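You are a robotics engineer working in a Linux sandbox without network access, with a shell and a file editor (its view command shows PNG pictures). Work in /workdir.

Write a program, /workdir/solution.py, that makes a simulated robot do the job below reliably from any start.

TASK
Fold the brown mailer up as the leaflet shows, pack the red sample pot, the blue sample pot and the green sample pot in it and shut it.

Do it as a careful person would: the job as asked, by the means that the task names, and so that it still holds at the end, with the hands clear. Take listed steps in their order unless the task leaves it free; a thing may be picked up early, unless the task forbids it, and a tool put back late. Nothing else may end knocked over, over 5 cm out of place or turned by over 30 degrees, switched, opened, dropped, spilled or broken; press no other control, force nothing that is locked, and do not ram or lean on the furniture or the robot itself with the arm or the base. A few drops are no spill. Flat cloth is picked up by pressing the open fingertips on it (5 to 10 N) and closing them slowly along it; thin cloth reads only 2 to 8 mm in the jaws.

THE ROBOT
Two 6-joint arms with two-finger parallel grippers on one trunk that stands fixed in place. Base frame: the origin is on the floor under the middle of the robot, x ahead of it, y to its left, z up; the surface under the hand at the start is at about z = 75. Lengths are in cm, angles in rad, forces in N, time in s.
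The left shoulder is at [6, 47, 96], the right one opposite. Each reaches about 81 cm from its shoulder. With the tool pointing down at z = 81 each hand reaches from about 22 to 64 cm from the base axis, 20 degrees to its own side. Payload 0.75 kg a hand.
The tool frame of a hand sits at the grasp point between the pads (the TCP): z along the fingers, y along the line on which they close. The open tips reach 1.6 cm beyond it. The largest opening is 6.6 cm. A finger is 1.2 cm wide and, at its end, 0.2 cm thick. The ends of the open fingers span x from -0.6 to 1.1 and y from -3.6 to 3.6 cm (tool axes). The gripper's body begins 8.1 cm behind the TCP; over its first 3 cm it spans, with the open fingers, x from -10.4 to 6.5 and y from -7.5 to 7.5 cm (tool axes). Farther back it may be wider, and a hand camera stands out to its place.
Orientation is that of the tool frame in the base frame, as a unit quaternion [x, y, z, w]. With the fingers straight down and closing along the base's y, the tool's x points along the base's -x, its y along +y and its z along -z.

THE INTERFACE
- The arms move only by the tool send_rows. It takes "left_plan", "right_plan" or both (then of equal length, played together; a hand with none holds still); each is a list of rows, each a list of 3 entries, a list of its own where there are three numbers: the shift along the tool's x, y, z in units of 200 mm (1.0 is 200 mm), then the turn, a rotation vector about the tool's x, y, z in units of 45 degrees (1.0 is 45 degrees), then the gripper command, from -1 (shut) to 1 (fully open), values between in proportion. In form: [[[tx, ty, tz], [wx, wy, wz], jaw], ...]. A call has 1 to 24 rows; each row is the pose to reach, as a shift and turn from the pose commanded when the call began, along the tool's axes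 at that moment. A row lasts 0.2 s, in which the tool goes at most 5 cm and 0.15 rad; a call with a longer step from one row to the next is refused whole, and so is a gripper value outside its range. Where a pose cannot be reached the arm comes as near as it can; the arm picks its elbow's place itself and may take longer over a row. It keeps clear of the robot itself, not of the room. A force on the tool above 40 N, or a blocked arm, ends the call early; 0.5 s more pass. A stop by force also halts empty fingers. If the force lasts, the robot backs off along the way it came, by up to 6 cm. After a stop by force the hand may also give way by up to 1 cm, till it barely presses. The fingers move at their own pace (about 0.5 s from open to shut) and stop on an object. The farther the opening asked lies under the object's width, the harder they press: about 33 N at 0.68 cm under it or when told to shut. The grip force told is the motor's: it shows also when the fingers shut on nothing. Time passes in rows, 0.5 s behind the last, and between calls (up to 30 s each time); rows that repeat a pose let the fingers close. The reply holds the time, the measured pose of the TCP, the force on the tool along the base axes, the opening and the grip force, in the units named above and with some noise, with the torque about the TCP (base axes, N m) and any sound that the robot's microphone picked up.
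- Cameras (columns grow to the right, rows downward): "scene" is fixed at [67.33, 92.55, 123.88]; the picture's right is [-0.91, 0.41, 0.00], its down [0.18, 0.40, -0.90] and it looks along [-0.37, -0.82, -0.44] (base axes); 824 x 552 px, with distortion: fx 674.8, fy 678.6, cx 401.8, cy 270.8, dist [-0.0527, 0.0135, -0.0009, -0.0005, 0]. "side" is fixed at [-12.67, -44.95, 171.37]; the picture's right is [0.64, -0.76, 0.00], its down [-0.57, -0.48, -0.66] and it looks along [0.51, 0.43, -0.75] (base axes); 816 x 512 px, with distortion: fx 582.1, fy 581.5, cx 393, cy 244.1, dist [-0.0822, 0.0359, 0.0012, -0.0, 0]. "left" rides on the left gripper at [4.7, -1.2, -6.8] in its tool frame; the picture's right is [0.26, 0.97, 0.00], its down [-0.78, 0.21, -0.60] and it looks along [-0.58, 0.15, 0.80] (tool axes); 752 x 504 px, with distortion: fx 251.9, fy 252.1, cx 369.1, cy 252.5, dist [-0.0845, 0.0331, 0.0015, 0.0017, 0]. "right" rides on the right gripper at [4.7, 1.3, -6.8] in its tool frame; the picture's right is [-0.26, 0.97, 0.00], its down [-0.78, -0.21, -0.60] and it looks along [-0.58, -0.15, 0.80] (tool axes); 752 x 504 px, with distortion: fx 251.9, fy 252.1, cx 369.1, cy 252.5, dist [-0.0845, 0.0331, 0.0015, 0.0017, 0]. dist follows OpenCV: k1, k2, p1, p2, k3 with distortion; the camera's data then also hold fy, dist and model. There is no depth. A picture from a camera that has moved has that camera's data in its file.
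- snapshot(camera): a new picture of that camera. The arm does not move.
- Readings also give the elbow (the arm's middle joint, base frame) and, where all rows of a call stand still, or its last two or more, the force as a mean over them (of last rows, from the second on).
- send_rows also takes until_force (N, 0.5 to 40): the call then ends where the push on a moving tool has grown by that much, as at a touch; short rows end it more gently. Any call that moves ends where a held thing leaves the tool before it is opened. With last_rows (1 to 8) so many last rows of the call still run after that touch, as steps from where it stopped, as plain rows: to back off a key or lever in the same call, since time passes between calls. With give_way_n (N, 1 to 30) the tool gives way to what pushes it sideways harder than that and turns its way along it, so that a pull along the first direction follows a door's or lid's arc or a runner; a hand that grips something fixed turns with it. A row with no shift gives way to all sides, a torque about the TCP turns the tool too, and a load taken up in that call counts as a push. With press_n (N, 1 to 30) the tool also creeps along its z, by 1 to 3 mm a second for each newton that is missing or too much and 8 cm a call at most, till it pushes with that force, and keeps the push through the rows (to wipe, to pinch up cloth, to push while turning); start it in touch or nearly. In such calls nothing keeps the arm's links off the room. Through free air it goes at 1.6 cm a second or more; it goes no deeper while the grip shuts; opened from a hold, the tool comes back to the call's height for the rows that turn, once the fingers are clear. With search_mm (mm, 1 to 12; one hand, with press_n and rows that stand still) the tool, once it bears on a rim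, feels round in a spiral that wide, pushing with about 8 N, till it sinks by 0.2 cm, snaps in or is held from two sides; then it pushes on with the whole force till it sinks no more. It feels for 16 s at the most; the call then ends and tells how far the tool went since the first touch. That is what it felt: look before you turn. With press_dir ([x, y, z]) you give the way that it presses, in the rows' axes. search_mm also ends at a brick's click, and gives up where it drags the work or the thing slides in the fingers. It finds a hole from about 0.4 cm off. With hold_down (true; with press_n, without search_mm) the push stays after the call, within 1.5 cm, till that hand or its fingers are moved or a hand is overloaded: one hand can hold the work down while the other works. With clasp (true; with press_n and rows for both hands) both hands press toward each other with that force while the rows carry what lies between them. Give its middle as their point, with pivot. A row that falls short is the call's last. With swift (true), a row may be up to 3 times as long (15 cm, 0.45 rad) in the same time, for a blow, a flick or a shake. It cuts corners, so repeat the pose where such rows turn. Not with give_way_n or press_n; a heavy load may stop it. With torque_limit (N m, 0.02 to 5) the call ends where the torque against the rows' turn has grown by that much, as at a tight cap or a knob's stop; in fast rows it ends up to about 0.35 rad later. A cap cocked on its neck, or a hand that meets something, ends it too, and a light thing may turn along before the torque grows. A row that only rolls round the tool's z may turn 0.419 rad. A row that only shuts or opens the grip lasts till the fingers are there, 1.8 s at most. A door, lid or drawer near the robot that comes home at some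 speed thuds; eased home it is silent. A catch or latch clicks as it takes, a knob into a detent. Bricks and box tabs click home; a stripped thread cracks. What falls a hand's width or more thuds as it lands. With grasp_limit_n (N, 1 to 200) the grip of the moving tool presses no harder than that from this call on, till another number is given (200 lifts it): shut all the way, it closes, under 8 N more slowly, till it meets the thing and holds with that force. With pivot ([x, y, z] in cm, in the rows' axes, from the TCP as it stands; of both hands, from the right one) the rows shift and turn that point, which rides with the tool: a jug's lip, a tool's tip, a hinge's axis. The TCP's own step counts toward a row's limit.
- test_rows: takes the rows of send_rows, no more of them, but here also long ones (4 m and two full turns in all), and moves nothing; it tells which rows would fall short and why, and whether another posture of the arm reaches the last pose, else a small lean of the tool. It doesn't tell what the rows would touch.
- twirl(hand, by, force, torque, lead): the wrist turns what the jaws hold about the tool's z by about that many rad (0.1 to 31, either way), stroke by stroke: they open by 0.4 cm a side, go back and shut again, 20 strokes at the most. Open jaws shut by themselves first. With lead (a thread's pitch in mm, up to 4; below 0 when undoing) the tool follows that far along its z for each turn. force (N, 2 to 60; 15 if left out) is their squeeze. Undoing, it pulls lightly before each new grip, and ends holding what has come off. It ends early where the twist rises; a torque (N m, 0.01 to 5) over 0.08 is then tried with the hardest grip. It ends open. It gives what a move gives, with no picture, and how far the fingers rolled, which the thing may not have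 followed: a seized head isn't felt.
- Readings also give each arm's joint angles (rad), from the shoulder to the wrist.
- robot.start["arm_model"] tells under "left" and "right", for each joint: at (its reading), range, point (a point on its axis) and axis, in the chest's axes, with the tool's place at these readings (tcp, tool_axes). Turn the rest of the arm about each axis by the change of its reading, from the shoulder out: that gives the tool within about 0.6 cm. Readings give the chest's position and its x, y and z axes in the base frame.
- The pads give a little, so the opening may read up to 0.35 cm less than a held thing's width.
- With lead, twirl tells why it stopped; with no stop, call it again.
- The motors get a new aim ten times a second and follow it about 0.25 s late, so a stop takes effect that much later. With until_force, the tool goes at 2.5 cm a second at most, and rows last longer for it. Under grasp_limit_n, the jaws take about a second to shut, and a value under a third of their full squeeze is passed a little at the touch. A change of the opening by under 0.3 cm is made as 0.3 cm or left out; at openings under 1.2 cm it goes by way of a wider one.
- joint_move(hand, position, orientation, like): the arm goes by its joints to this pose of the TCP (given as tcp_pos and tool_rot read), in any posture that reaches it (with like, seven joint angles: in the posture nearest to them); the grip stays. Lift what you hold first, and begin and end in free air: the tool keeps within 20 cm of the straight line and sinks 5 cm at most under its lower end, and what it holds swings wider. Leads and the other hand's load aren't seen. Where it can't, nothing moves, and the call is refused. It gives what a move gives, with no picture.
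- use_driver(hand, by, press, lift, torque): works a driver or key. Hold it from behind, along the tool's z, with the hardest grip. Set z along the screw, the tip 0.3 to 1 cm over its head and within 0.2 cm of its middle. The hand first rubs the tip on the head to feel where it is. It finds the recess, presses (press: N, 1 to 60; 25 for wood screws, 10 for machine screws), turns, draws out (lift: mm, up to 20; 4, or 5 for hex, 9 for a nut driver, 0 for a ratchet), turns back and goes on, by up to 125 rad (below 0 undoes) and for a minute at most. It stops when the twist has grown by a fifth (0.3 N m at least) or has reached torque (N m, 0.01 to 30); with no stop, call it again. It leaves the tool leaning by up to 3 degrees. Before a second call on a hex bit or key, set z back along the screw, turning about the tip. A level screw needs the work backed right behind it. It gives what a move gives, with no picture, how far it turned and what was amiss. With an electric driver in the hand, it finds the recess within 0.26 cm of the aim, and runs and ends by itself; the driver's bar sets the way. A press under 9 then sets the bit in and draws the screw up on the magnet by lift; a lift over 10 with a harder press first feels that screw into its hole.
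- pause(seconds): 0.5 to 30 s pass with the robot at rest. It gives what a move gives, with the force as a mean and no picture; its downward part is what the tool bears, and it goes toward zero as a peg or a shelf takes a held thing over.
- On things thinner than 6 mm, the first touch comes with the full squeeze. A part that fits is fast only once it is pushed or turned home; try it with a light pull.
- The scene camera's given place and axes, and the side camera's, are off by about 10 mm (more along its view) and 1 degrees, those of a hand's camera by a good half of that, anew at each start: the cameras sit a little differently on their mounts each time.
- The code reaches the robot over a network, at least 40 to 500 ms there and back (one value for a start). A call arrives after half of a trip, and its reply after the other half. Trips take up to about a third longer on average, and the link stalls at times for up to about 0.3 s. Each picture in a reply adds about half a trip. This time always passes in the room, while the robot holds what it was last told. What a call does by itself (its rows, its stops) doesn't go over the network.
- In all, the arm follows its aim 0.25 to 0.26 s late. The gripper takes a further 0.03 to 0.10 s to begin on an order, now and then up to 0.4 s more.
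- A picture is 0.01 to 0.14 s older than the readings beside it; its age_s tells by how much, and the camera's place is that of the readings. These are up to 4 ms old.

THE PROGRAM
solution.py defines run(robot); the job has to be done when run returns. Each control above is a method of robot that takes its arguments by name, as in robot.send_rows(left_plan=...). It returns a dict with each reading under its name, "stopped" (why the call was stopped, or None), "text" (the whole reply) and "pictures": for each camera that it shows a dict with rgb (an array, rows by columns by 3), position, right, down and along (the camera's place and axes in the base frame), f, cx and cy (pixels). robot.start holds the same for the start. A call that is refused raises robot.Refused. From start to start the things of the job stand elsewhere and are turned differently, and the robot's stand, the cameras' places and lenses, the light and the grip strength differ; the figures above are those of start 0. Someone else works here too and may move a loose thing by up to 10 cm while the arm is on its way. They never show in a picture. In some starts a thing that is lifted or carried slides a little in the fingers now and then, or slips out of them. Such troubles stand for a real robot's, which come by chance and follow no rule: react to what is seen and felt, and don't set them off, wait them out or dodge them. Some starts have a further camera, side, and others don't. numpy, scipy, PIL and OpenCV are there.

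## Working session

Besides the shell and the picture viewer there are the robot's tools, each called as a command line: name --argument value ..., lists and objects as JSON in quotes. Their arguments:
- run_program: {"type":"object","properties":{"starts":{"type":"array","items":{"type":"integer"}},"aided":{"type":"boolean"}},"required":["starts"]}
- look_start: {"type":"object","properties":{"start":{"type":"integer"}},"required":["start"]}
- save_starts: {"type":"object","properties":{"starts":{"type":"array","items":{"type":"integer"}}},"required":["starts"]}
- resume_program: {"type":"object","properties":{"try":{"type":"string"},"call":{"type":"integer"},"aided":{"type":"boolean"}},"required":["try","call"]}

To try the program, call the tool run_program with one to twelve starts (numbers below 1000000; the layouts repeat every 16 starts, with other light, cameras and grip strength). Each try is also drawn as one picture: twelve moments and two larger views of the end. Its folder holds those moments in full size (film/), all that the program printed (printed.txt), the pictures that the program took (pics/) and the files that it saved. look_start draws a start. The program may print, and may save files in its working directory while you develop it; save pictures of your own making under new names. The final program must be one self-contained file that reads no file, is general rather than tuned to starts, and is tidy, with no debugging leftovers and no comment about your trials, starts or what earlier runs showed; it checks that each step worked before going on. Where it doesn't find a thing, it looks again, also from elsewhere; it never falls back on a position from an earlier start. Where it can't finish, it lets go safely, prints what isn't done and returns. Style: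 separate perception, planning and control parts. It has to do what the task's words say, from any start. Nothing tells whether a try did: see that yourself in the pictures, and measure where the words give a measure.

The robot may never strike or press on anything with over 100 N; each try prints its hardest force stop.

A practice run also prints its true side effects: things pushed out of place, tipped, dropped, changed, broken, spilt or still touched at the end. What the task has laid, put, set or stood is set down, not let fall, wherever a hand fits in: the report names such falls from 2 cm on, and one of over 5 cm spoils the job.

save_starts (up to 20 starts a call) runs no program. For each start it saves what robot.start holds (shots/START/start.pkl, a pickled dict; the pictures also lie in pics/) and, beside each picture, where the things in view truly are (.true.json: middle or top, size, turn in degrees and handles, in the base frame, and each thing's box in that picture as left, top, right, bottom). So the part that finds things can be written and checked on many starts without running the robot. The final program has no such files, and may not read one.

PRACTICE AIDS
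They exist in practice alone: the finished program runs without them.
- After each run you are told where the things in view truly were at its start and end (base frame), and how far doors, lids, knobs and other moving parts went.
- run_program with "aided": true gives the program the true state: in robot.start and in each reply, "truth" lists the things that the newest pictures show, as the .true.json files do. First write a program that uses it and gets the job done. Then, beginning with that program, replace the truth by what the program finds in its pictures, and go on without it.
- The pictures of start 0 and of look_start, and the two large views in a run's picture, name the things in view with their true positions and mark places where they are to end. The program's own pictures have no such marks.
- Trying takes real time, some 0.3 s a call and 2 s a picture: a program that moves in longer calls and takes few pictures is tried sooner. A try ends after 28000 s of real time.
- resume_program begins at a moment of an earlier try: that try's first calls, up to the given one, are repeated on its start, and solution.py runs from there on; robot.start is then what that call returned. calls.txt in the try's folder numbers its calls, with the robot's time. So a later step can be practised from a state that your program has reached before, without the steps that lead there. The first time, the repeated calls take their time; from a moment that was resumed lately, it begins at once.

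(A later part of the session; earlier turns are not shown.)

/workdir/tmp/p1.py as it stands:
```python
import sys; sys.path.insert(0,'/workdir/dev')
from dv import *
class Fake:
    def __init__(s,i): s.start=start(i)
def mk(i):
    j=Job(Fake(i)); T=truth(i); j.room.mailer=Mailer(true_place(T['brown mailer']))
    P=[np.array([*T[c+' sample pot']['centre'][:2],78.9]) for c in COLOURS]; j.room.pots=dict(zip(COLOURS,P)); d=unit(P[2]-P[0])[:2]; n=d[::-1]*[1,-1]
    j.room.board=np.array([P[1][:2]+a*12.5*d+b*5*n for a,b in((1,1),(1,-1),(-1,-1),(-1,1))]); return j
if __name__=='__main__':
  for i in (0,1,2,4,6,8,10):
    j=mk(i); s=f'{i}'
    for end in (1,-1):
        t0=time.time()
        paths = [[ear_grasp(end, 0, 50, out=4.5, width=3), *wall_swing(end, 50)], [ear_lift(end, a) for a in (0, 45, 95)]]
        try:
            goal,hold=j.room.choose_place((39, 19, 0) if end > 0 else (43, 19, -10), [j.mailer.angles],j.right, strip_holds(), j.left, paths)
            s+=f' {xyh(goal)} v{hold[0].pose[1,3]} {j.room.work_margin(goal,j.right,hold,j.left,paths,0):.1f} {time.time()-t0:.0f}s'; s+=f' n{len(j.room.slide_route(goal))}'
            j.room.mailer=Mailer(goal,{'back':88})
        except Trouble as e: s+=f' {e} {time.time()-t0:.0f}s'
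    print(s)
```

```bash
cd /workdir; ls; wc -l src/*.py; sed -n 1,60p dev/dry.py
```

```text
dev
pics
runs
shots
solution.py
src
start0
tmp
   146 src/a_base.py
   243 src/b_model.py
   459 src/c_see.py
   668 src/d_plan.py
   259 src/e_move.py
   692 src/f_job.py
  2467 total
"""kinematic dry run of the whole job: python3 dev/dry.py seed layouts..."""
import sys,traceback; sys.path.insert(0,'/workdir/tmp')
from p1 import *
import job
S={}
def caller(n=2):
    f=sys._getframe(n); out=[]
    while f and len(out)<3:
        if f.f_code.co_filename.endswith('job.py') and f.f_code.co_name not in('follow','change','shift','play','attempt'): out.append(f.f_code.co_name)
        f=f.f_back
    return '<'.join(out)
def setq(h,q,w=None):
    h.link.reply[h.name+'_joint angles']=list(np.insert(q-h.offsets,2,0))
    if w is not None: h.link.reply[h.name+'_grip_width']=w
def audit(h,q,w):
    j=S['j']; b=h.arm.balls(q,w); R=j.room
    g={'arms':R.ball_gap(b,R.other(h).balls()),'plat':platform_gap(b),'table':(b[:,2]-b[:,3]-TABLE)[b[:,3]>1].min(),'lim':10*h.within_limits(q),'far':72-np.max(b[:,0]+b[:,3])}
    for k,v in g.items():
        if v<0.0:
            key=(k,h.name[0],caller(3)); S['bad'][key]=min(S['bad'].get(key,9),round(float(v),1))
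def play(h,ways,**k):
    st=(h.q,h.loaded,h.way,h.drift); h.targets(ways); h.q,h.loaded,h.way,h.drift=st
    for i,w in enumerate(ways):
        h.aim(w)
        if i%2==0: audit(h,h.q,w.width)
    S['t']+=0.2*len(ways)+0.7
    w=ways[-1].width
    if w<0.05: w=3.7 if 'pot' in caller() else 0.5 if 'wing' in caller() else 0.2
    setq(h,h.q,w)
def jump(h,q):
    S['t']+=2.5; h.q=h.loaded=q; h.way=Way(h.arm.forward(q),h.way.width); setq(h,q)
job.Hand.play=play; job.Hand.jump=jump
def wait(l,s): S['t']+=s
job.Link.wait=wait
job.Hand.touch_down=lambda h,d,f: h.shift(-UP*d,push=-UP*f)
job.Job.view=lambda j,h: None
job.Job.spot_pot=lambda j,v,c,n,h: True
job.Job.mailer_stays=lambda j,h: True
job.find_board=lambda v,p: S['board']
def recog(view,guesses,hinges,freedom):
    m=guesses[0]; c=S['rng']; k=S.pop('err',0.3)
    a=m.angles|{n:m.angles[n]+c.normal()*2 for n in hinges if 'ear' in n or 'outer' in n or 'inner' in n}
    p=nudged(m.place,np.r_[c.normal(size=2)*k,0,0,0,c.normal()*0.04*k])
    return Fit(Mailer(p,a),[],1,200,{})
job.recognise=recog
def calibrate(j):
    for h in j.hands.values(): j.park(h)
    for h in (j.right,j.left):
        options=j.room.viewpoints(h,j.mailer.points()[::20],(-150,50) if h is j.left else (0,130),(0,50),(26,34),80)
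        for q in telling_postures(h,[q for _,q in options],j.mailer.point(4,0,0),5): j.travel(h,q)
        j.park(h)
    for h in j.hands.values(): h.calibrate(np.radians(S['rng'].normal(size=6)*[1.2,0.7,0.7,3,1.5,3]))
    j.room.pots,j.room.board={},None
    j.room.cooler=S['cooler']
    j.view_from(j.left,at_height(66 * np.transpose(cos_sin(np.arange(30, 61, 3))), TAPS_HEIGHT),(-15, 35), (50, 70), (28, 34))
job.Job.calibrate=calibrate
_fp=job.Job.find_pots
def fp(j):
    if not j.room.pots: j.room.pots=dict(S['pots'])
    _fp(j)
```

```bash
cd /workdir; sed -i 's/R.other(h)/h.other()/' dev/dry.py
sed -n 60,120p dev/dry.py; cat tmp/p1.py; cat dev/dryall.sh; cat dev/harness.py
```

```text
    _fp(j)
job.Job.find_pots=fp
_drag=job.Job.drag
def drag(j,g):
    p=j.mailer.place; _drag(j,g); S['err']=0.04*apart(p,j.mailer.place)[0]+0.1; S['n']+='d'
job.Job.drag=drag
_tow=job.Job.tow
def tow(j,g): _tow(j,g); S['n']+='t'; S['err']=0.2
job.Job.tow=tow
_seat=job.Job.seat_tabs
def seat(j,h):
    _seat(j,h); r=S['rng'].uniform()
    if r<0.55: j.link.clicks+=2
    elif r<0.8: j.shapes=j.shapes[1:]; S['n']+='H'
    else: S['n']+='G'
job.Job.seat_tabs=seat
_begin=job.Job.begin
def begin(j,h,*paths):
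    try: return _begin(j,h,*paths)
    except Trouble as e:
        if os.environ.get('WHY') and 'no room' in str(e):
            print('WHY',caller(),xyh(j.mailer.place))
            for p in paths: why(j.room,h,p,h.other().balls()); print('   -')
        raise
job.Job.begin=begin
if os.environ.get('PL'):
    _cp=job.Room.choose_place
    def cp(r,*a,**k):
        x=_cp(r,*a,**k); print('   place',caller(),xyh(x[0]).round(1),x[1][-1].pose[:3,3].round(1)); return x
    job.Room.choose_place=cp
    _pp=job.Job.put_pot
    def pp(j,h,c,rel,rise): print('   put',c,h.name,rel[:3,3].round(1)); _pp(j,h,c,rel,rise)
    job.Job.put_pot=pp
def dry(i,seed):
    j=mk(i); j.link.reply=dict(j.link.reply); S.update(j=j,cooler=pose(rot_z(np.pi/4),[46.15,52.95,95]) if i==4 else None,bad={},t=0,n='',rng=np.random.default_rng(seed*100+i),pots=dict(j.room.pots),board=j.room.board); j.room.pots={}; j.room.board=None
    out=[]; t0=time.process_time()
    for k,(name,step) in enumerate(j.steps()):
        for count in range(int(os.environ.get('TRIES',3))):
            try:
                if count and j.room.board is not None: j.look(j.left); j.find_pots()
                step(); break
            except Trouble as e:
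                tb=traceback.extract_tb(e.__traceback__); out.append(f'  s{k} {e} '+'>'.join(t.name for t in tb[1:-1])+f' at {xyh(j.mailer.place).round(0)}')
                pickle.dump(j,open(f'/workdir/tmp/dry{i}.pkl','wb')) if len(out)==1 else None
                j.clear_hands()
        else: out.append('  GAVE UP'); break
    print(i,f"t={S['t']:.0f} cpu={time.process_time()-t0:.0f}",S['n'],' '.join(f'{k[0]}/{k[1]}/{k[2]}:{v}' for k,v in S['bad'].items()),*('\n'+o for o in out),flush=True)
if __name__=='__main__':
    for i in map(int,sys.argv[2:]): dry(i,int(sys.argv[1]))
import sys; sys.path.insert(0,'/workdir/dev')
from dv import *
class Fake:
    def __init__(s,i): s.start=start(i)
def mk(i):
    j=Job(Fake(i)); T=truth(i); j.room.mailer=Mailer(true_place(T['brown mailer']))
    P=[np.array([*T[c+' sample pot']['centre'][:2],78.9]) for c in COLOURS]; j.room.pots=dict(zip(COLOURS,P)); d=unit(P[2]-P[0])[:2]; n=d[::-1]*[1,-1]
    j.room.board=np.array([P[1][:2]+a*12.5*d+b*5*n for a,b in((1,1),(1,-1),(-1,-1),(-1,1))]); return j
if __name__=='__main__':
  for i in (0,1,2,4,6,8,10):
    j=mk(i); s=f'{i}'
    for end in (1,-1):
        t0=time.time()
        paths = [[ear_grasp(end, 0, 50, out=4.5, width=3), *wall_swing(end, 50)], [ear_lift(end, a) for a in (0, 45, 95)]]
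        try:
            goal,hold=j.room.choose_place((39, 19, 0) if end > 0 else (43, 19, -10), [j.mailer.angles],j.right, strip_holds(), j.left, paths)
            s+=f' {xyh(goal)} v{hold[0].pose[1,3]} {j.room.work_margin(goal,j.right,hold,j.left,paths,0):.1f} {time.time()-t0:.0f}s'; s+=f' n{len(j.room.slide_route(goal))}'
            j.room.mailer=Mailer(goal,{'back':88})
        except Trouble as e: s+=f' {e} {time.time()-t0:.0f}s'
    print(s)
export OMP_NUM_THREADS=1 OPENBLAS_NUM_THREADS=1; cd /workdir
(timeout 570 python3 dev/dry.py $1 0 1 2 3 4 5 6 7 > tmp/d0.txt 2>&1 &  timeout 570 python3 dev/dry.py $1 8 9 10 11 12 13 14 15 > tmp/d1.txt 2>&1; wait); cat tmp/d0.txt tmp/d1.txt | cut -c1-260
"""runs stages of the job with logging; saves a state after each for resuming"""
import sys,traceback
sys.path.insert(0,'/workdir/dev')
from dv import *
import job
TRUE={'front':'front wall','back':'back wall','lid':'lid','tuck':'tuck flap'}
for w in HANDS: TRUE.update({w+' back ear':w+' back ear',w+' front ear':w+' front ear',w+' wing':w+' lid wing',w+' outer':w+' outer wall',w+' top':w+' wall top',w+' inner':w+' inner wall'})
def short(k): return ''.join(x[0] for x in k.split()) if ' ' in k else k
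def angs(A): return ' '.join(f'{short(k)}={v:.0f}' for k,v in A.items() if abs(v)>1.4)
class Spy:
    def __init__(s,robot): s.r=robot; s.start=robot.start; s.Refused=robot.Refused; s.n=0; s.truth={}; s.t=0
    def __getattr__(s,name):
        def f(**kw):
            try: r=getattr(s.r,name)(**kw)
            except s.Refused as e:
                print('  REFUSED',name,str(e)[:80],*( [kw['hand'],G['job'].hands[kw['hand']].readings(),np.array(kw['like'])[JOINTS],'other',G['job'].hands[kw['hand']].other().readings()] if name=='joint_move' else [])); raise
            s.n+=1; s.t=r.get('time_s',s.t)
            for t in r.get('truth') or []:
                o=s.truth.get(t['name'])
                if o and 'centre' in t and 'centre' in o and 'mailer' not in t['name'] and np.linalg.norm(np.subtract(t['centre'],o['centre']))>1.0 and not G.get('carrying'): print(f"  [{s.n}] MOVED",t['name'],o['centre'],t['centre'])
            for t in r.get('truth') or []: s.truth[t['name'].replace('brown mailer ','')]=t; t['n']=s.n
            if 'press_n' in kw and G.get('presstext',0)<2: G['presstext']=G.get('presstext',0)+1; print('  PRESS',r['text'][:600].replace('\n',' | '))
            if name!='snapshot':
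                extra=[l for l in r['text'].split('\n') if l and not l.startswith(('left_','right_','chest','time_s','left joints','right joints','stopped','stops so far'))]
                if extra or r['stopped']: print(f'  [{s.n}] {name}',r['stopped'],[e[:150] for e in extra])
            return r
        return f
G=dict(pic=0,verbose=False)
def tru():
    s=G['spy']; t=s.truth.get('brown mailer')
    if not t: return ''
    return f"TRUE {t['centre']} {t['yaw']+90} tilt{t['tilt']} "+angs({k:s.truth[v]['now'] for k,v in TRUE.items() if v in s.truth and 'now' in s.truth[v]})
def save(v,m,cam=None,tag=''):
    G['pic']+=1; cv2.imwrite(f"o{G['pic']:03d}.jpg",cv2.putText(draw(v,m,cam),f"{G['pic']} {tag}",(5,20),0,0.7,(255,255,0),2)[...,::-1])
def say(hand,tag=''):
    j=G['job']; M=j.mailer.place; R=M[:3,:3].T
    print(f"  [{G['spy'].n}] {tag} {hand.name[0]} tip",apply(inverse(M),hand.tip()[:3,3]).round(1),'err',(R@hand.error()).round(1),'felt',(R@hand.felt()).round(0),'w',hand.width())
def snap(*cams):
    j=G['job']
    for c in cams:
        v=j.view(j.hands[c]) if c in HANDS else j.link.view(c); save(v,j.mailer,tag=c)
    print('  ',tru())
def wrap(owner,name,after):
    f=getattr(owner,name)
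    def g(*a,**k):
        r=f(*a,**k)
        try: after(r,*a,**k)
        except Exception as e: print('  HOOK',name,repr(e)[:150])
        return r
    setattr(owner,name,g)
def after_fit(f,views,guess,*a,**k):
    if sys._getframe(2).f_code.co_name not in ('find_blank','mailer_stays','locate_camera') and not G.get('allfits'): return
    if k.get('camera_slack') is LOOSE_CAMERA:
        if f.match<=0.96 or f.edges<=110: print(f'  poor shot {f.match:.2f} {f.edges}'); save(views[0],f.mailer,f.cameras[0],'shot')
        return
    for v,c in zip(views,f.cameras): save(v,f.mailer,c)
    pickle.dump((views,guess,a,k),open(f"fit{G['pic']:03d}.pkl",'wb')) if G.get('keep') else None
    print(f"  [{G['spy'].n}] fit#{G['pic']} m={f.match:.2f} e={f.edges}",xyh(f.mailer.place).round(1),angs(f.mailer.angles),'|',tru())
def after_look(f,view,*a):
    save(view,f.mailer,f.cameras[0]); pickle.dump((view,a),open(f"look{G['pic']:03d}.pkl",'wb')) if G.get('keep') else None
    print(f"  [{G['spy'].n}] look#{G['pic']} m={f.match:.2f} e={f.edges}",xyh(f.mailer.place).round(1),'z%.1f'%(f.mailer.place[2,3]+0.15),'tilt',tilt(f.mailer.place),angs(f.mailer.angles),'|',tru())
def instrument():
    wrap(job,'fit_mailer',after_fit)
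    wrap(job,'recognise',after_look)
    wrap(job,'fit_offsets',lambda r,*a: print('  offsets',*[np.degrees(o).round(1) for o in r[0].values()],xyh(r[1]),'misfit %.1f'%r[2].max(),'|',tru()))
    wrap(job.Room,'choose_place',lambda r,*a,**k: print('  place',xyh(r[0])))
    wrap(job.Hand,'follow',lambda r,h,*a,**k: say(h,sys._getframe(2).f_code.co_name[:9]) if G['verbose'] else None)
    wrap(job.Hand,'grip',lambda r,h: say(h,'grip F=%.0f'%h.read('grip_force')))
def go(robot,stages,state=None,verbose=False,keep=False):
    sys.stdout=open('log.txt','w',buffering=1); spy=G['spy']=Spy(robot); G['verbose']=verbose; G['keep']=keep; instrument()
    if state:
        j,spy.n,spy.truth=pickle.load(open(state,'rb')); j.link.robot=spy; j.link.reply=robot.start
    else: j=Job(spy)
    G['job']=j
    for i,st in enumerate(stages):
        t0=time.process_time()
        try: exec(st,dict(globals(),j=j,L=j.left,R=j.right)) if isinstance(st,str) else st(j)
        except Exception as e:
            tb=traceback.extract_tb(e.__traceback__); print('FAILED',st,repr(e),[f'{t.name}:{t.lineno}' for t in tb[2:]])
            j.link.robot=None; pickle.dump((j,spy.n,spy.truth),open('fail.pkl','wb')); j.link.robot=spy
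            try: snap('scene')
            except Exception: pass
            return
        j.link.wait(0.5); j.link.robot=None; rep=j.link.reply; pickle.dump((j,spy.n,spy.truth),open(f's{spy.n}.pkl','wb')); j.link.robot=spy
        print(f'== {st if isinstance(st,str) else st.__name__} done: call {spy.n} t={spy.t:.0f} cpu={time.process_time()-t0:.0f}')
def tilt(T): return np.degrees(np.arcsin([T[2,0],T[2,1]])).round(1)
def hs(h): print('   hand rot err',np.degrees(G['job'].mailer.place[:3,:3].T@difference(h.way.pose,h.tip())[3:]).round(1),'fit tilt',tilt(G['job'].mailer.place),'z %.1f'%G['job'].mailer.place[2,3],'w',h.width(),h.read('grip_force'))
def steps(first=0,last=99,tries=1):
    """the job's steps as stages"""
    def stage(i):
        def f(j):
            name,step=j.steps()[i]
            if tries==1: step()
            elif not j.attempt(step,tries): raise Trouble('gave up')
        f.__name__=f'step{i}'; return f
    return [stage(i) for i in range(first,min(last+1,15))]
wrap(job.Job,'leave_flap',lambda r,*a: None) if 0 else None
def before(owner,name,f0):
    f=getattr(owner,name)
    def g(*a,**k):
        try: f0(*a,**k)
        except TimeoutError: raise
        except Exception as e: print('  HOOK',name,repr(e)[:150])
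        return f(*a,**k)
    setattr(owner,name,g)
def peek(j,h,*a):
    if G['verbose']: hs(h); snap('scene')
before(job.Job,'let_go',peek)
before(job.Hand,'let_up',lambda h: peek(None,h))
def watch(hand,ways,cams,every=2,**k):
    """follows a path in pieces, with pictures"""
    for i in range(0,len(ways),every): hand.follow(ways[i:i+every],**k); say(hand,f'w{i}'); snap(*cams)
_leave=job.Job.leave_flap
def leave_flap(h,ways):
    say(h,'pinched F=%.1f'%h.read('grip_force')); snap(h.name) if G['verbose'] else None
    _leave(h,ways)
job.Job.leave_flap=staticmethod(leave_flap)
def lock_test(j,side):
    h=j.hand_on(side); snap(h.name); say(h,'before')
    h.squeeze(8); say(h,'sq F=%.1f'%h.read('grip_force')); snap(h.name)
    for f in (8,14,20,26):
        h.change(push=-f*UP,rest=3); say(h,f'push{f} F=%.1f'%h.read('grip_force')); snap(h.name)
    h.squeeze(200); say(h,'full F=%.1f'%h.read('grip_force')); snap(h.name)
    h.change(push=np.zeros(3)); j.let_go(h); j.look_from(side)
def tail(side):
    def f(j):
        j.roll_strip(side); assert j.mailer.rolled(side); j.room.mailer=j.mailer.folded(strip_shape(side,90,270))
        if not j.latched(side): j.press_strip(side); snap(j.hand_on(side).name)
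    f.__name__=f'tail{side}'; return f
def loud(j): G['verbose']=True
def calm(j): G['verbose']=False
def log(h,tag):
    say(h,tag+' F=%.1f %s'%(h.read('grip_force'),h.read('contact_force'))); j=G['job']; save(j.view(h),j.mailer,tag=tag); T=G['spy'].truth
    print('       ',[T[k]['now'] for k in ('back wall',h.name+' back ear',h.name+' outer wall',h.name+' wall top',h.name+' inner wall')])
_change=job.Hand.change
def change(h,*a,**k):
    if sys._getframe(1).f_code.co_name=='settle': open('settle.txt','a').write(repr((G['spy'].n,h.name,h.q.tolist(),(h.q-h.joints()).tolist(),h.drift.tolist(),h.motors.tolist(),h.readings().tolist()))+'\n')
    _change(h,*a,**k)
job.Hand.change=change
_settle=job.Hand.settle
def settle(h,tol=0.15):
    e0=h.error(); n=G['spy'].n; v=G['verbose']; G['verbose']=False; _settle(h,tol); G['verbose']=v; who=sys._getframe(1).f_code.co_name
    open('settle.txt','a').write(repr((-G['spy'].n,h.name,h.q.tolist(),(h.q-h.joints()).tolist(),h.drift.tolist(),h.motors.tolist(),h.readings().tolist()))+'\n')
    if np.linalg.norm(h.error())>0.4: print(f'  [{n}] settle {who} {e0.round(1)} -> {h.error().round(1)} in {G["spy"].n-n}')
job.Hand.settle=settle
def on_trouble(j):
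    e=sys.exc_info()[1]; spy=G['spy']
    if e is None: return
    print(f'  !! [{spy.n}] t={spy.t:.0f}','>'.join(t.name for t in traceback.extract_tb(e.__traceback__)[1:]))
    j.link.robot=None; pickle.dump((j,spy.n,spy.truth),open(f't{spy.n}.pkl','wb')); j.link.robot=spy
    if j.mailer is not None: snap('scene')
    if spy.t>G.get('tmax',1e9): raise TimeoutError
before(job.Job,'clear_hands',on_trouble)
def limit(t):
    def tmax(j): G['tmax']=t
    return tmax
def brief():
    s=G['spy']; t=s.truth.get('brown mailer')
    return '' if not t else f"{t['centre'][:2]} {t['yaw']+90} t{t['tilt']} "+angs({k:s.truth[v]['now'] for k,v in TRUE.items() if v in s.truth and 'now' in s.truth[v]})
def trace(r,link,control,**k):
    j=G.get('job')
    if j is None or j.mailer is None or control=='joint_move': return
    names=[]; f=sys._getframe(2)
    while f and len(names)<2:
        if f.f_code.co_filename.endswith('job.py') and f.f_code.co_name not in('follow','change','shift','play','wait'): names.append(f.f_code.co_name)
        f=f.f_back
    M=j.mailer.place; R=M[:3,:3].T; s=''
    for h in j.hands.values():
        if h.name+'_plan' in k: G['last']=h.name
    h=j.hands[G.get('last','left')]; v=lambda x,n=1: ' '.join(f'{a:.{n}f}' for a in x)
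    open('trace.txt','a').write(f"{G['spy'].n} {'<'.join(names)} {h.name[0]} [{v(apply(inverse(M),h.tip()[:3,3]))}] e[{v(R@h.error())}] p[{v(R@h.way.push,0)}] w{h.width():.2f} F{h.read('grip_force'):.0f} f[{v(h.read('contact_force'),0)}] | {brief()}\n")
wrap(job.Link,'call',trace)
def true_angles():
    s=G['spy']; return {k:s.truth[v]['now'] for k,v in TRUE.items() if v in s.truth and 'now' in s.truth[v]}
def cheat(j): j.room.mailer=j.mailer.folded(true_angles())

def fixing(j):
    """gross errors of a look are told and put right"""
    rec=job.recognise
    def recognise(view,guesses,hinges,freedom):
        f=rec(view,guesses,hinges,freedom); s=G['spy']; A=f.mailer.angles
        T={k:s.truth[v]['now'] for k,v in TRUE.items() if v in s.truth and 'now' in s.truth[v] and s.truth[v]['n']==s.n}
        bad={k:(round(A[k]),v) for k,v in T.items() if k in hinges and abs(A[k]-v)>(9 if k in('front','back') else 18) and not k.endswith(('top','inner'))}
        for w in HANDS:
            if w+' top' in hinges and w+' top' in T and w+' inner' in T and abs(A[w+' top']+A[w+' inner']-T[w+' top']-T[w+' inner'])>22:
                bad|={k:(round(A[k]),T[k]) for k in (w+' top',w+' inner')}
        if bad and f.match>0.95: print('  WRONG',bad); f=f._replace(mailer=f.mailer.folded({k:v for k,(_,v) in bad.items()}))
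        return f
    job.recognise=recognise
def watching(j):
    """a picture at every other station of the back ears and the rolls"""
    fo=job.Hand.follow
    def follow(h,*a,**k):
        fo(h,*a,**k); f=sys._getframe(1)
        try:
            if f.f_code.co_name=='insist':
                G['st']=G.get('st',0)+1; up=f.f_back; top=up.f_back
                if G['st']%2 and (up.f_code.co_name=='roll_strip' or top.f_code.co_name=='push_ear' and top.f_locals['end']>0 and h.name=='right'): h.link.robot.snapshot(camera=h.name)
        except Exception as e: print('  HOOK watching',repr(e)[:150])
    job.Hand.follow=follow

_put=job.Job.put_pot
def put_pot(j,*a):
    G['carrying']=True
    try: _put(j,*a)
    finally: G['carrying']=False
job.Job.put_pot=put_pot
```

```bash
cd /workdir; cat src/a_base.py src/e_move.py
```

```text
"""Folds the brown mailer, packs the three sample pots in it and shuts it.

Lengths are in cm, forces in N, and angles in degrees (joint angles in rad).
The parts are: geometry, models, perception, planning, control and the job itself.
"""
import re
from collections import defaultdict, namedtuple
from contextlib import suppress
from copy import copy
from functools import partial
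from itertools import product

import cv2
import numpy as np
from scipy.optimize import least_squares
from scipy.sparse.csgraph import dijkstra
from scipy.spatial import cKDTree
from scipy.spatial.distance import cdist
from scipy.spatial.transform import Rotation

TABLE = 75.0
UP = np.array([0.0, 0.0, 1.0])
HANDS = ("left", "right")
COLOURS = ("red", "blue", "green")


class Trouble(Exception):
    """A step did not go as planned."""


# ======================================================================================
# Geometry
# ======================================================================================

def unit(v):
    return np.asarray(v, float) / np.linalg.norm(v)


def cos_sin(degrees):
    return np.cos(np.radians(degrees)), np.sin(np.radians(degrees))


def pose(rotation, position):
    T = np.eye(4)
    T[:3, :3], T[:3, 3] = rotation, position
    return T


def inverse(T):
    return pose(T[:3, :3].T, -T[:3, :3].T @ T[:3, 3])


def apply(T, points):
    return np.asarray(points, float) @ T[:3, :3].T + T[:3, 3]


def shifted(T, shift):
    return pose(T[:3, :3], T[:3, 3] + shift)


def rot_exp(vector):
    return Rotation.from_rotvec(vector).as_matrix()


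def rot_log(matrix):
    return Rotation.from_matrix(matrix).as_rotvec()


def rot_y(rad):
    c, s = np.cos(rad), np.sin(rad)
    return np.array([[c, 0, s], [0, 1.0, 0], [-s, 0, c]])


def rot_z(rad):
    c, s = np.cos(rad), np.sin(rad)
    return np.array([[c, -s, 0], [s, c, 0], [0, 0, 1.0]])


def turn_about(point, axis, degrees):
    """The motion that turns space about an axis through a point."""
    R = rot_exp(np.radians(degrees) * np.asarray(axis, float))
    return pose(R, point - R @ point)


def nudged(T, change):
    """T shifted by change[:3] and turned about its own origin by change[3:]."""
    return pose(rot_exp(change[3:]) @ T[:3, :3], T[:3, 3] + change[:3])


def difference(A, B):
    """The change that nudges B into A."""
    return np.r_[A[:3, 3] - B[:3, 3], rot_log(A[:3, :3] @ B[:3, :3].T)]


def apart(A, B):
    """Distance (cm) and angle (rad) between two poses."""
    change = difference(A, B)
    return np.linalg.norm(change[:3]), np.linalg.norm(change[3:])


def blend(A, B, share):
    return nudged(A, share * difference(B, A))


def on_table(x, y, heading):
    return pose(rot_z(np.radians(heading)), [x, y, TABLE])


def heading_of(T):
    return np.degrees(np.arctan2(T[1, 0], T[0, 0]))


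def spot_of(T):
    return np.r_[T[:2, 3], heading_of(T)]


def set_down(place):
    """The place flat on the table under a tipped or lifted one."""
    return on_table(*spot_of(place))


def leaning(azimuth, lean, roll=0.0):
    """Fingers leaning from straight down toward an azimuth; at roll 0 they close levelly."""
    azimuth, lean, roll = np.radians([azimuth, lean, roll])
    return rot_z(azimuth) @ rot_y(-lean) @ np.diag([-1.0, 1, -1]) @ rot_z(roll)


def fingers_along(direction, closing):
    z = unit(direction)
    y = unit(closing - z * (z @ closing))
    return np.c_[np.cross(y, z), y, z]


def polygon_grid(corners, step):
    """Points that fill a convex polygon."""
    corners = np.array(corners, float)
    low, high = corners.min(0), corners.max(0)
    counts = np.maximum(np.round((high - low) / step), 1).astype(int)
    axes = [low[i] + (np.arange(counts[i]) + 0.5) * (high[i] - low[i]) / counts[i] for i in (0, 1)]
    grid = np.stack(np.meshgrid(*axes), -1).reshape(-1, 2)
    outline = corners.astype(np.float32)
    return grid[[cv2.pointPolygonTest(outline, tuple(map(float, p)), False) >= 0 for p in grid]]


def at_height(points, z):
    return np.c_[points, np.full(len(points), z)]
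# ======================================================================================
# Control
# ======================================================================================

class Refusal(Trouble):
    """The robot did not take an order."""


class Link:
    """The robot, with its hands, its newest readings and the number of clicks that it has heard."""

    def __init__(self, robot):
        self.robot, self.reply, self.greys, self.clicks = robot, robot.start, defaultdict(list), 0
        self.hands = {name: Hand(self, name) for name in HANDS}

    def call(self, control, **arguments):
        try:
            self.reply = getattr(self.robot, control)(**arguments)
        except self.robot.Refused as refusal:
            raise Refusal(f"{control} was refused: {refusal}") from refusal
        if self.stopped():
            for hand in self.hands.values():
                hand.motors = hand.readings()
        return self.listen(self.reply)

    def stopped(self):
        """Whether the last call ended early; the robot then takes the measured poses as the commanded ones."""
        return bool(self.reply["stopped"]) or "now the measured one" in self.reply["text"]

    def listen(self, reply):
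        self.clicks += "".join(re.findall("heard: .*", reply["text"])).count("click")
        return reply

    def wait(self, seconds):
        self.call("pause", seconds=seconds)

    def view(self, camera):
        return View(self.listen(self.robot.snapshot(camera=camera))["pictures"][camera], self.greys[camera])


class Hand:
    """Leads one soft arm along true tip poses, making up for its joints' offsets, sag, friction and give."""
    STIFFNESS = np.array([43, 265, 227, 10, 37, 10.4]) * 100
    PLAY = np.array([2.5, 16, 6.5, 2.5, 3, 2.5]) * 1e-3
    TURNING = np.array([0.6, 1.0, 0.8, 0.3, 0.5, 0.3])
    SAG = np.array([0, -0.021, -0.007, 0, 0, 0])

    def __init__(self, link, name):
        self.link, self.name, self.arm = link, name, Arm(link.reply, name)
        self.offsets, self.bias, self.drift = np.zeros(6), np.zeros(6), np.zeros(6)
        self.mount = inverse(self.tip()) @ View(link.reply["pictures"][name], link.greys[name]).camera
        self.way = Way(self.tip(), self.width())
        self.restart()

    def read(self, key):
        return self.link.reply[f"{self.name}_{key}"]

    def other(self):
        return next(hand for hand in self.link.hands.values() if hand is not self)

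    def readings(self):
        return np.array(self.read("joint angles"))[JOINTS]

    def joints(self):
        return self.readings() + self.offsets

    def tip(self):
        return self.arm.forward(self.joints())

    def width(self):
        return self.read("grip_width")

    def balls(self):
        return self.arm.balls(self.joints(), self.width())

    def within_limits(self, q):
        return self.arm.room(q - self.offsets)

    def posture(self, T, near):
        options = [q for q in self.arm.postures(T) if self.within_limits(q) > 0.02]
        return min(options, key=lambda q: np.abs(q - near).sum(), default=None)

    def restart(self):
        """Takes the measured pose as the commanded one."""
        self.q = self.loaded = self.joints()
        self.motors, self.way = self.readings(), Way(self.tip(), self.way.width)

    def calibrate(self, offsets):
        change, self.offsets = offsets - self.offsets, offsets
        self.q, self.loaded = self.q + change, self.loaded + change
        self.way = self.way._replace(pose=self.arm.forward(self.q))

    def aim(self, way):
        """Advances to a way; gives the motor angles that bring the tip there with its push."""
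        q = self.posture(way.pose, self.q)
        if q is None or np.abs(q - self.q).max() > 0.7:
            raise Trouble(f"the {self.name} arm cannot follow its path")
        T, points, axes = self.arm.chain(q)
        loaded = q + np.cross(axes, T[:3, 3] - points) @ way.push / self.STIFFNESS
        self.drift = np.clip(self.drift + (loaded - self.loaded) / 0.002, -1, 1)
        self.q, self.loaded, self.way = q, loaded, way
        return loaded - self.offsets + self.bias + self.PLAY * self.drift

    def tool(self, motors):
        return self.arm.forward(motors) @ inverse(TIP)

    def targets(self, ways):
        """Advances along the ways; gives the motor angles and the opening for each."""
        state = (self.q, self.loaded, self.way, self.drift)
        try:
            return [(self.aim(way), way.width) for way in ways]
        except Trouble:
            self.q, self.loaded, self.way, self.drift = state
            raise

    def row(self, motors, width):
        step = inverse(self.tool(self.motors)) @ self.tool(motors)
        return [(step[:3, 3] / 20).tolist(), (rot_log(step[:3, :3]) / (np.pi / 4)).tolist(),
                float(np.clip(2 * width / OPEN - 1, -1, 1))]

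    def play(self, ways, **options):
        """Goes through the ways, about one a row, and goes on where a flap springs out of the fingers."""
        rows, last = [], self.motors
        for motors, width in self.targets(ways):
            count = int(np.max(np.divide(apart(self.tool(last), self.tool(motors)), (4.0, 0.12)))) + 1
            rows += [(last + (motors - last) * (i + 1) / count, width) for i in range(count)]
            last = motors
        while rows:
            call = rows[:24]
            reply = self.link.call("send_rows", **{f"{self.name}_plan": [self.row(*row) for row in call]}, **options)
            if sprung := re.search(r"row (\d+).*left the tool", reply["stopped"] or ""):
                rows, other = rows[int(sprung[1]):] or rows[-1:], self.other()
                other.play([other.way])
            elif self.link.stopped():
                self.way = self.way._replace(width=call[-1][1])
                self.restart()
                raise Trouble(f"a move was stopped: {reply['stopped']}")
            elif short := re.search(r"out of reach.*?row (\d+)", reply["text"]):
                reached = [(self.motors, self.width()), *call][int(short[1]) - 1:][:2]
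                self.way = self.way._replace(width=reached[1][1])
                self.restart()
                self.motors = (reached[0][0] + reached[1][0]) / 2
                raise Trouble(f"the {self.name} arm fell short of its path")
            else:
                self.motors, rows = call[-1][0], rows[24:]

    def follow(self, ways, step=1.5, turn=0.09, rest=1):
        self.play(subdivide(self.way, ways, step, turn) + ways[-1:] * rest)

    def rub(self, ways, force):
        """Goes through the ways while the robot keeps the fingertips pressed down with this force."""
        self.play(ways, press_n=force, press_dir=(self.way.pose[:3, :3].T @ -UP).tolist())

    def stiffness(self):
        """The stiffness (N/cm) of the tip against card, which gives a little too."""
        T, points, axes = self.arm.chain(self.q)
        levers = np.cross(axes, T[:3, 3] - points)
        return np.linalg.inv(levers.T @ (levers / self.STIFFNESS[:, None]) + 0.15 * np.eye(3))

    def insist(self, ways, holder, limit):
        """Goes through the ways one by one, adding up to limit to their push where the work holds the tip back.

        The ways move along with the hand that holds the work, as far as that gives way."""
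        start, extra = holder.tip(), np.zeros(3)
        for way in ways:
            give = difference(holder.tip(), start) * [1, 1, 0, 0, 0, 1]
            way, = placed(nudged(start, give) @ inverse(start), [way])
            self.follow([way._replace(push=way.push + extra)], step=0.4, rest=0)
            extra = extra + 0.75 * self.stiffness() @ self.error()
            extra *= limit / max(np.linalg.norm(extra), limit)

    def change(self, rest=1, **changes):
        self.follow([self.way._replace(**changes)], rest=rest)

    def shift(self, shift, step=1.5, **changes):
        self.follow([self.way._replace(pose=shifted(self.way.pose, shift), **changes)], step)

    def draw_back(self, distance):
        """Draws the fingers straight back by this distance, or as far as the arm can."""
        q, reached = self.q, np.zeros(3)
        for shift in np.outer(np.linspace(0, -distance, 9), self.way.pose[:3, 2]):
            following = self.posture(shifted(self.way.pose, shift), q)
            if following is None or np.abs(following - q).max() > 0.45:
                break
            q, reached = following, shift
        self.shift(reached)

    def jump(self, q):
        """Goes to a posture by the joints; where the robot finds no way, by rows along the joints' line."""
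        drift = np.sign(q - self.q)
        motors = np.clip(q - self.offsets + self.SAG + self.PLAY * drift, *(self.arm.limits + [0.02, -0.02]).T)
        T = self.tool(motors)
        try:
            self.link.call("joint_move", hand=self.name, position=T[:3, 3].tolist(),
                           orientation=Rotation.from_matrix(T[:3, :3]).as_quat().tolist(),
                           like=np.insert(motors, 2, 0.0).tolist())
            self.q, self.loaded, self.motors, self.way = q, q, motors, Way(self.arm.forward(q), self.way.width)
            self.bias, self.drift = self.SAG.copy(), drift
        except Refusal:
            line = np.linspace(self.q, q, int(np.abs(q - self.q).max() / 0.08) + 2)[1:]
            self.bias = self.SAG.copy()
            self.play([Way(self.arm.forward(p), self.way.width) for p in (*line, q, q)])
        if self.link.reply["stopped"] or np.abs(self.joints() - q).max() > 0.15:
            self.restart()
            raise Trouble(f"the {self.name} arm did not get to its posture")

    def error(self):
        return self.way.pose[:3, 3] - self.tip()[:3, 3]

    def trim(self):
        """Learns, in free air, how far the joints rest from their aims."""
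        self.bias = self.bias + self.q - self.joints()

    def settle(self, tolerance=0.15):
        """Brings the tip onto its aim, in free air, by the joints that count most in its error."""
        if np.linalg.norm(self.error()) > tolerance:
            self.link.wait(0.5)
        for _ in range(3):
            if np.linalg.norm(self.error()) < tolerance:
                break
            T, points, axes = self.arm.chain(self.q)
            levers = np.linalg.norm(np.cross(axes, T[:3, 3] - points), axis=1) + 3
            miss = self.q - self.joints()
            miss *= np.abs(miss) * levers > tolerance / 2
            self.drift = np.where(miss, self.TURNING * np.sign(miss), self.drift)
            self.bias = self.bias + 0.85 * miss
            self.change(rest=3)

    def felt(self):
        """The force that the tip gives, from how far the joints are held off their motors."""
        T, points, axes = self.arm.chain(self.joints())
        torques = self.STIFFNESS * (self.motors - self.readings() - self.PLAY * self.drift - self.bias)
        trust = 1 / (0.7 * self.STIFFNESS * self.PLAY + 4)
        return np.linalg.lstsq(np.cross(axes, T[:3, 3] - points) * trust[:, None], torques * trust, rcond=None)[0]

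    def touch_down(self, drop, force):
        """Sinks by about drop till the tips meet something, then presses with this force."""
        self.trim()
        self.shift(-UP * (drop + 0.2), step=0.3)
        for _ in range(5):
            if self.error()[2] < -0.25 or self.error()[2] < -0.1 and self.read("contact_force")[2] > 16:
                return self.shift(-UP * self.error()[2], push=-UP * force)
            self.shift(-UP * 0.3)
        raise Trouble(f"the {self.name} hand found nothing to press on")

    def let_up(self):
        """Takes pressing fingertips off without dragging the work."""
        self.follow([Way(self.tip(), self.way.width, self.way.push)])
        self.change(push=np.zeros(3))
        self.shift(5 * UP)

    def grip(self):
        """Shuts the fingers; gives the thickness between them."""
        self.change(width=0.0, rest=4)
        return self.width()

    def squeeze(self, force, width=0.0):
        """Moves the fingers to this opening, and from now on presses them together no harder than this."""
        self.play([self.way._replace(width=width)] * 6, grasp_limit_n=force)
```

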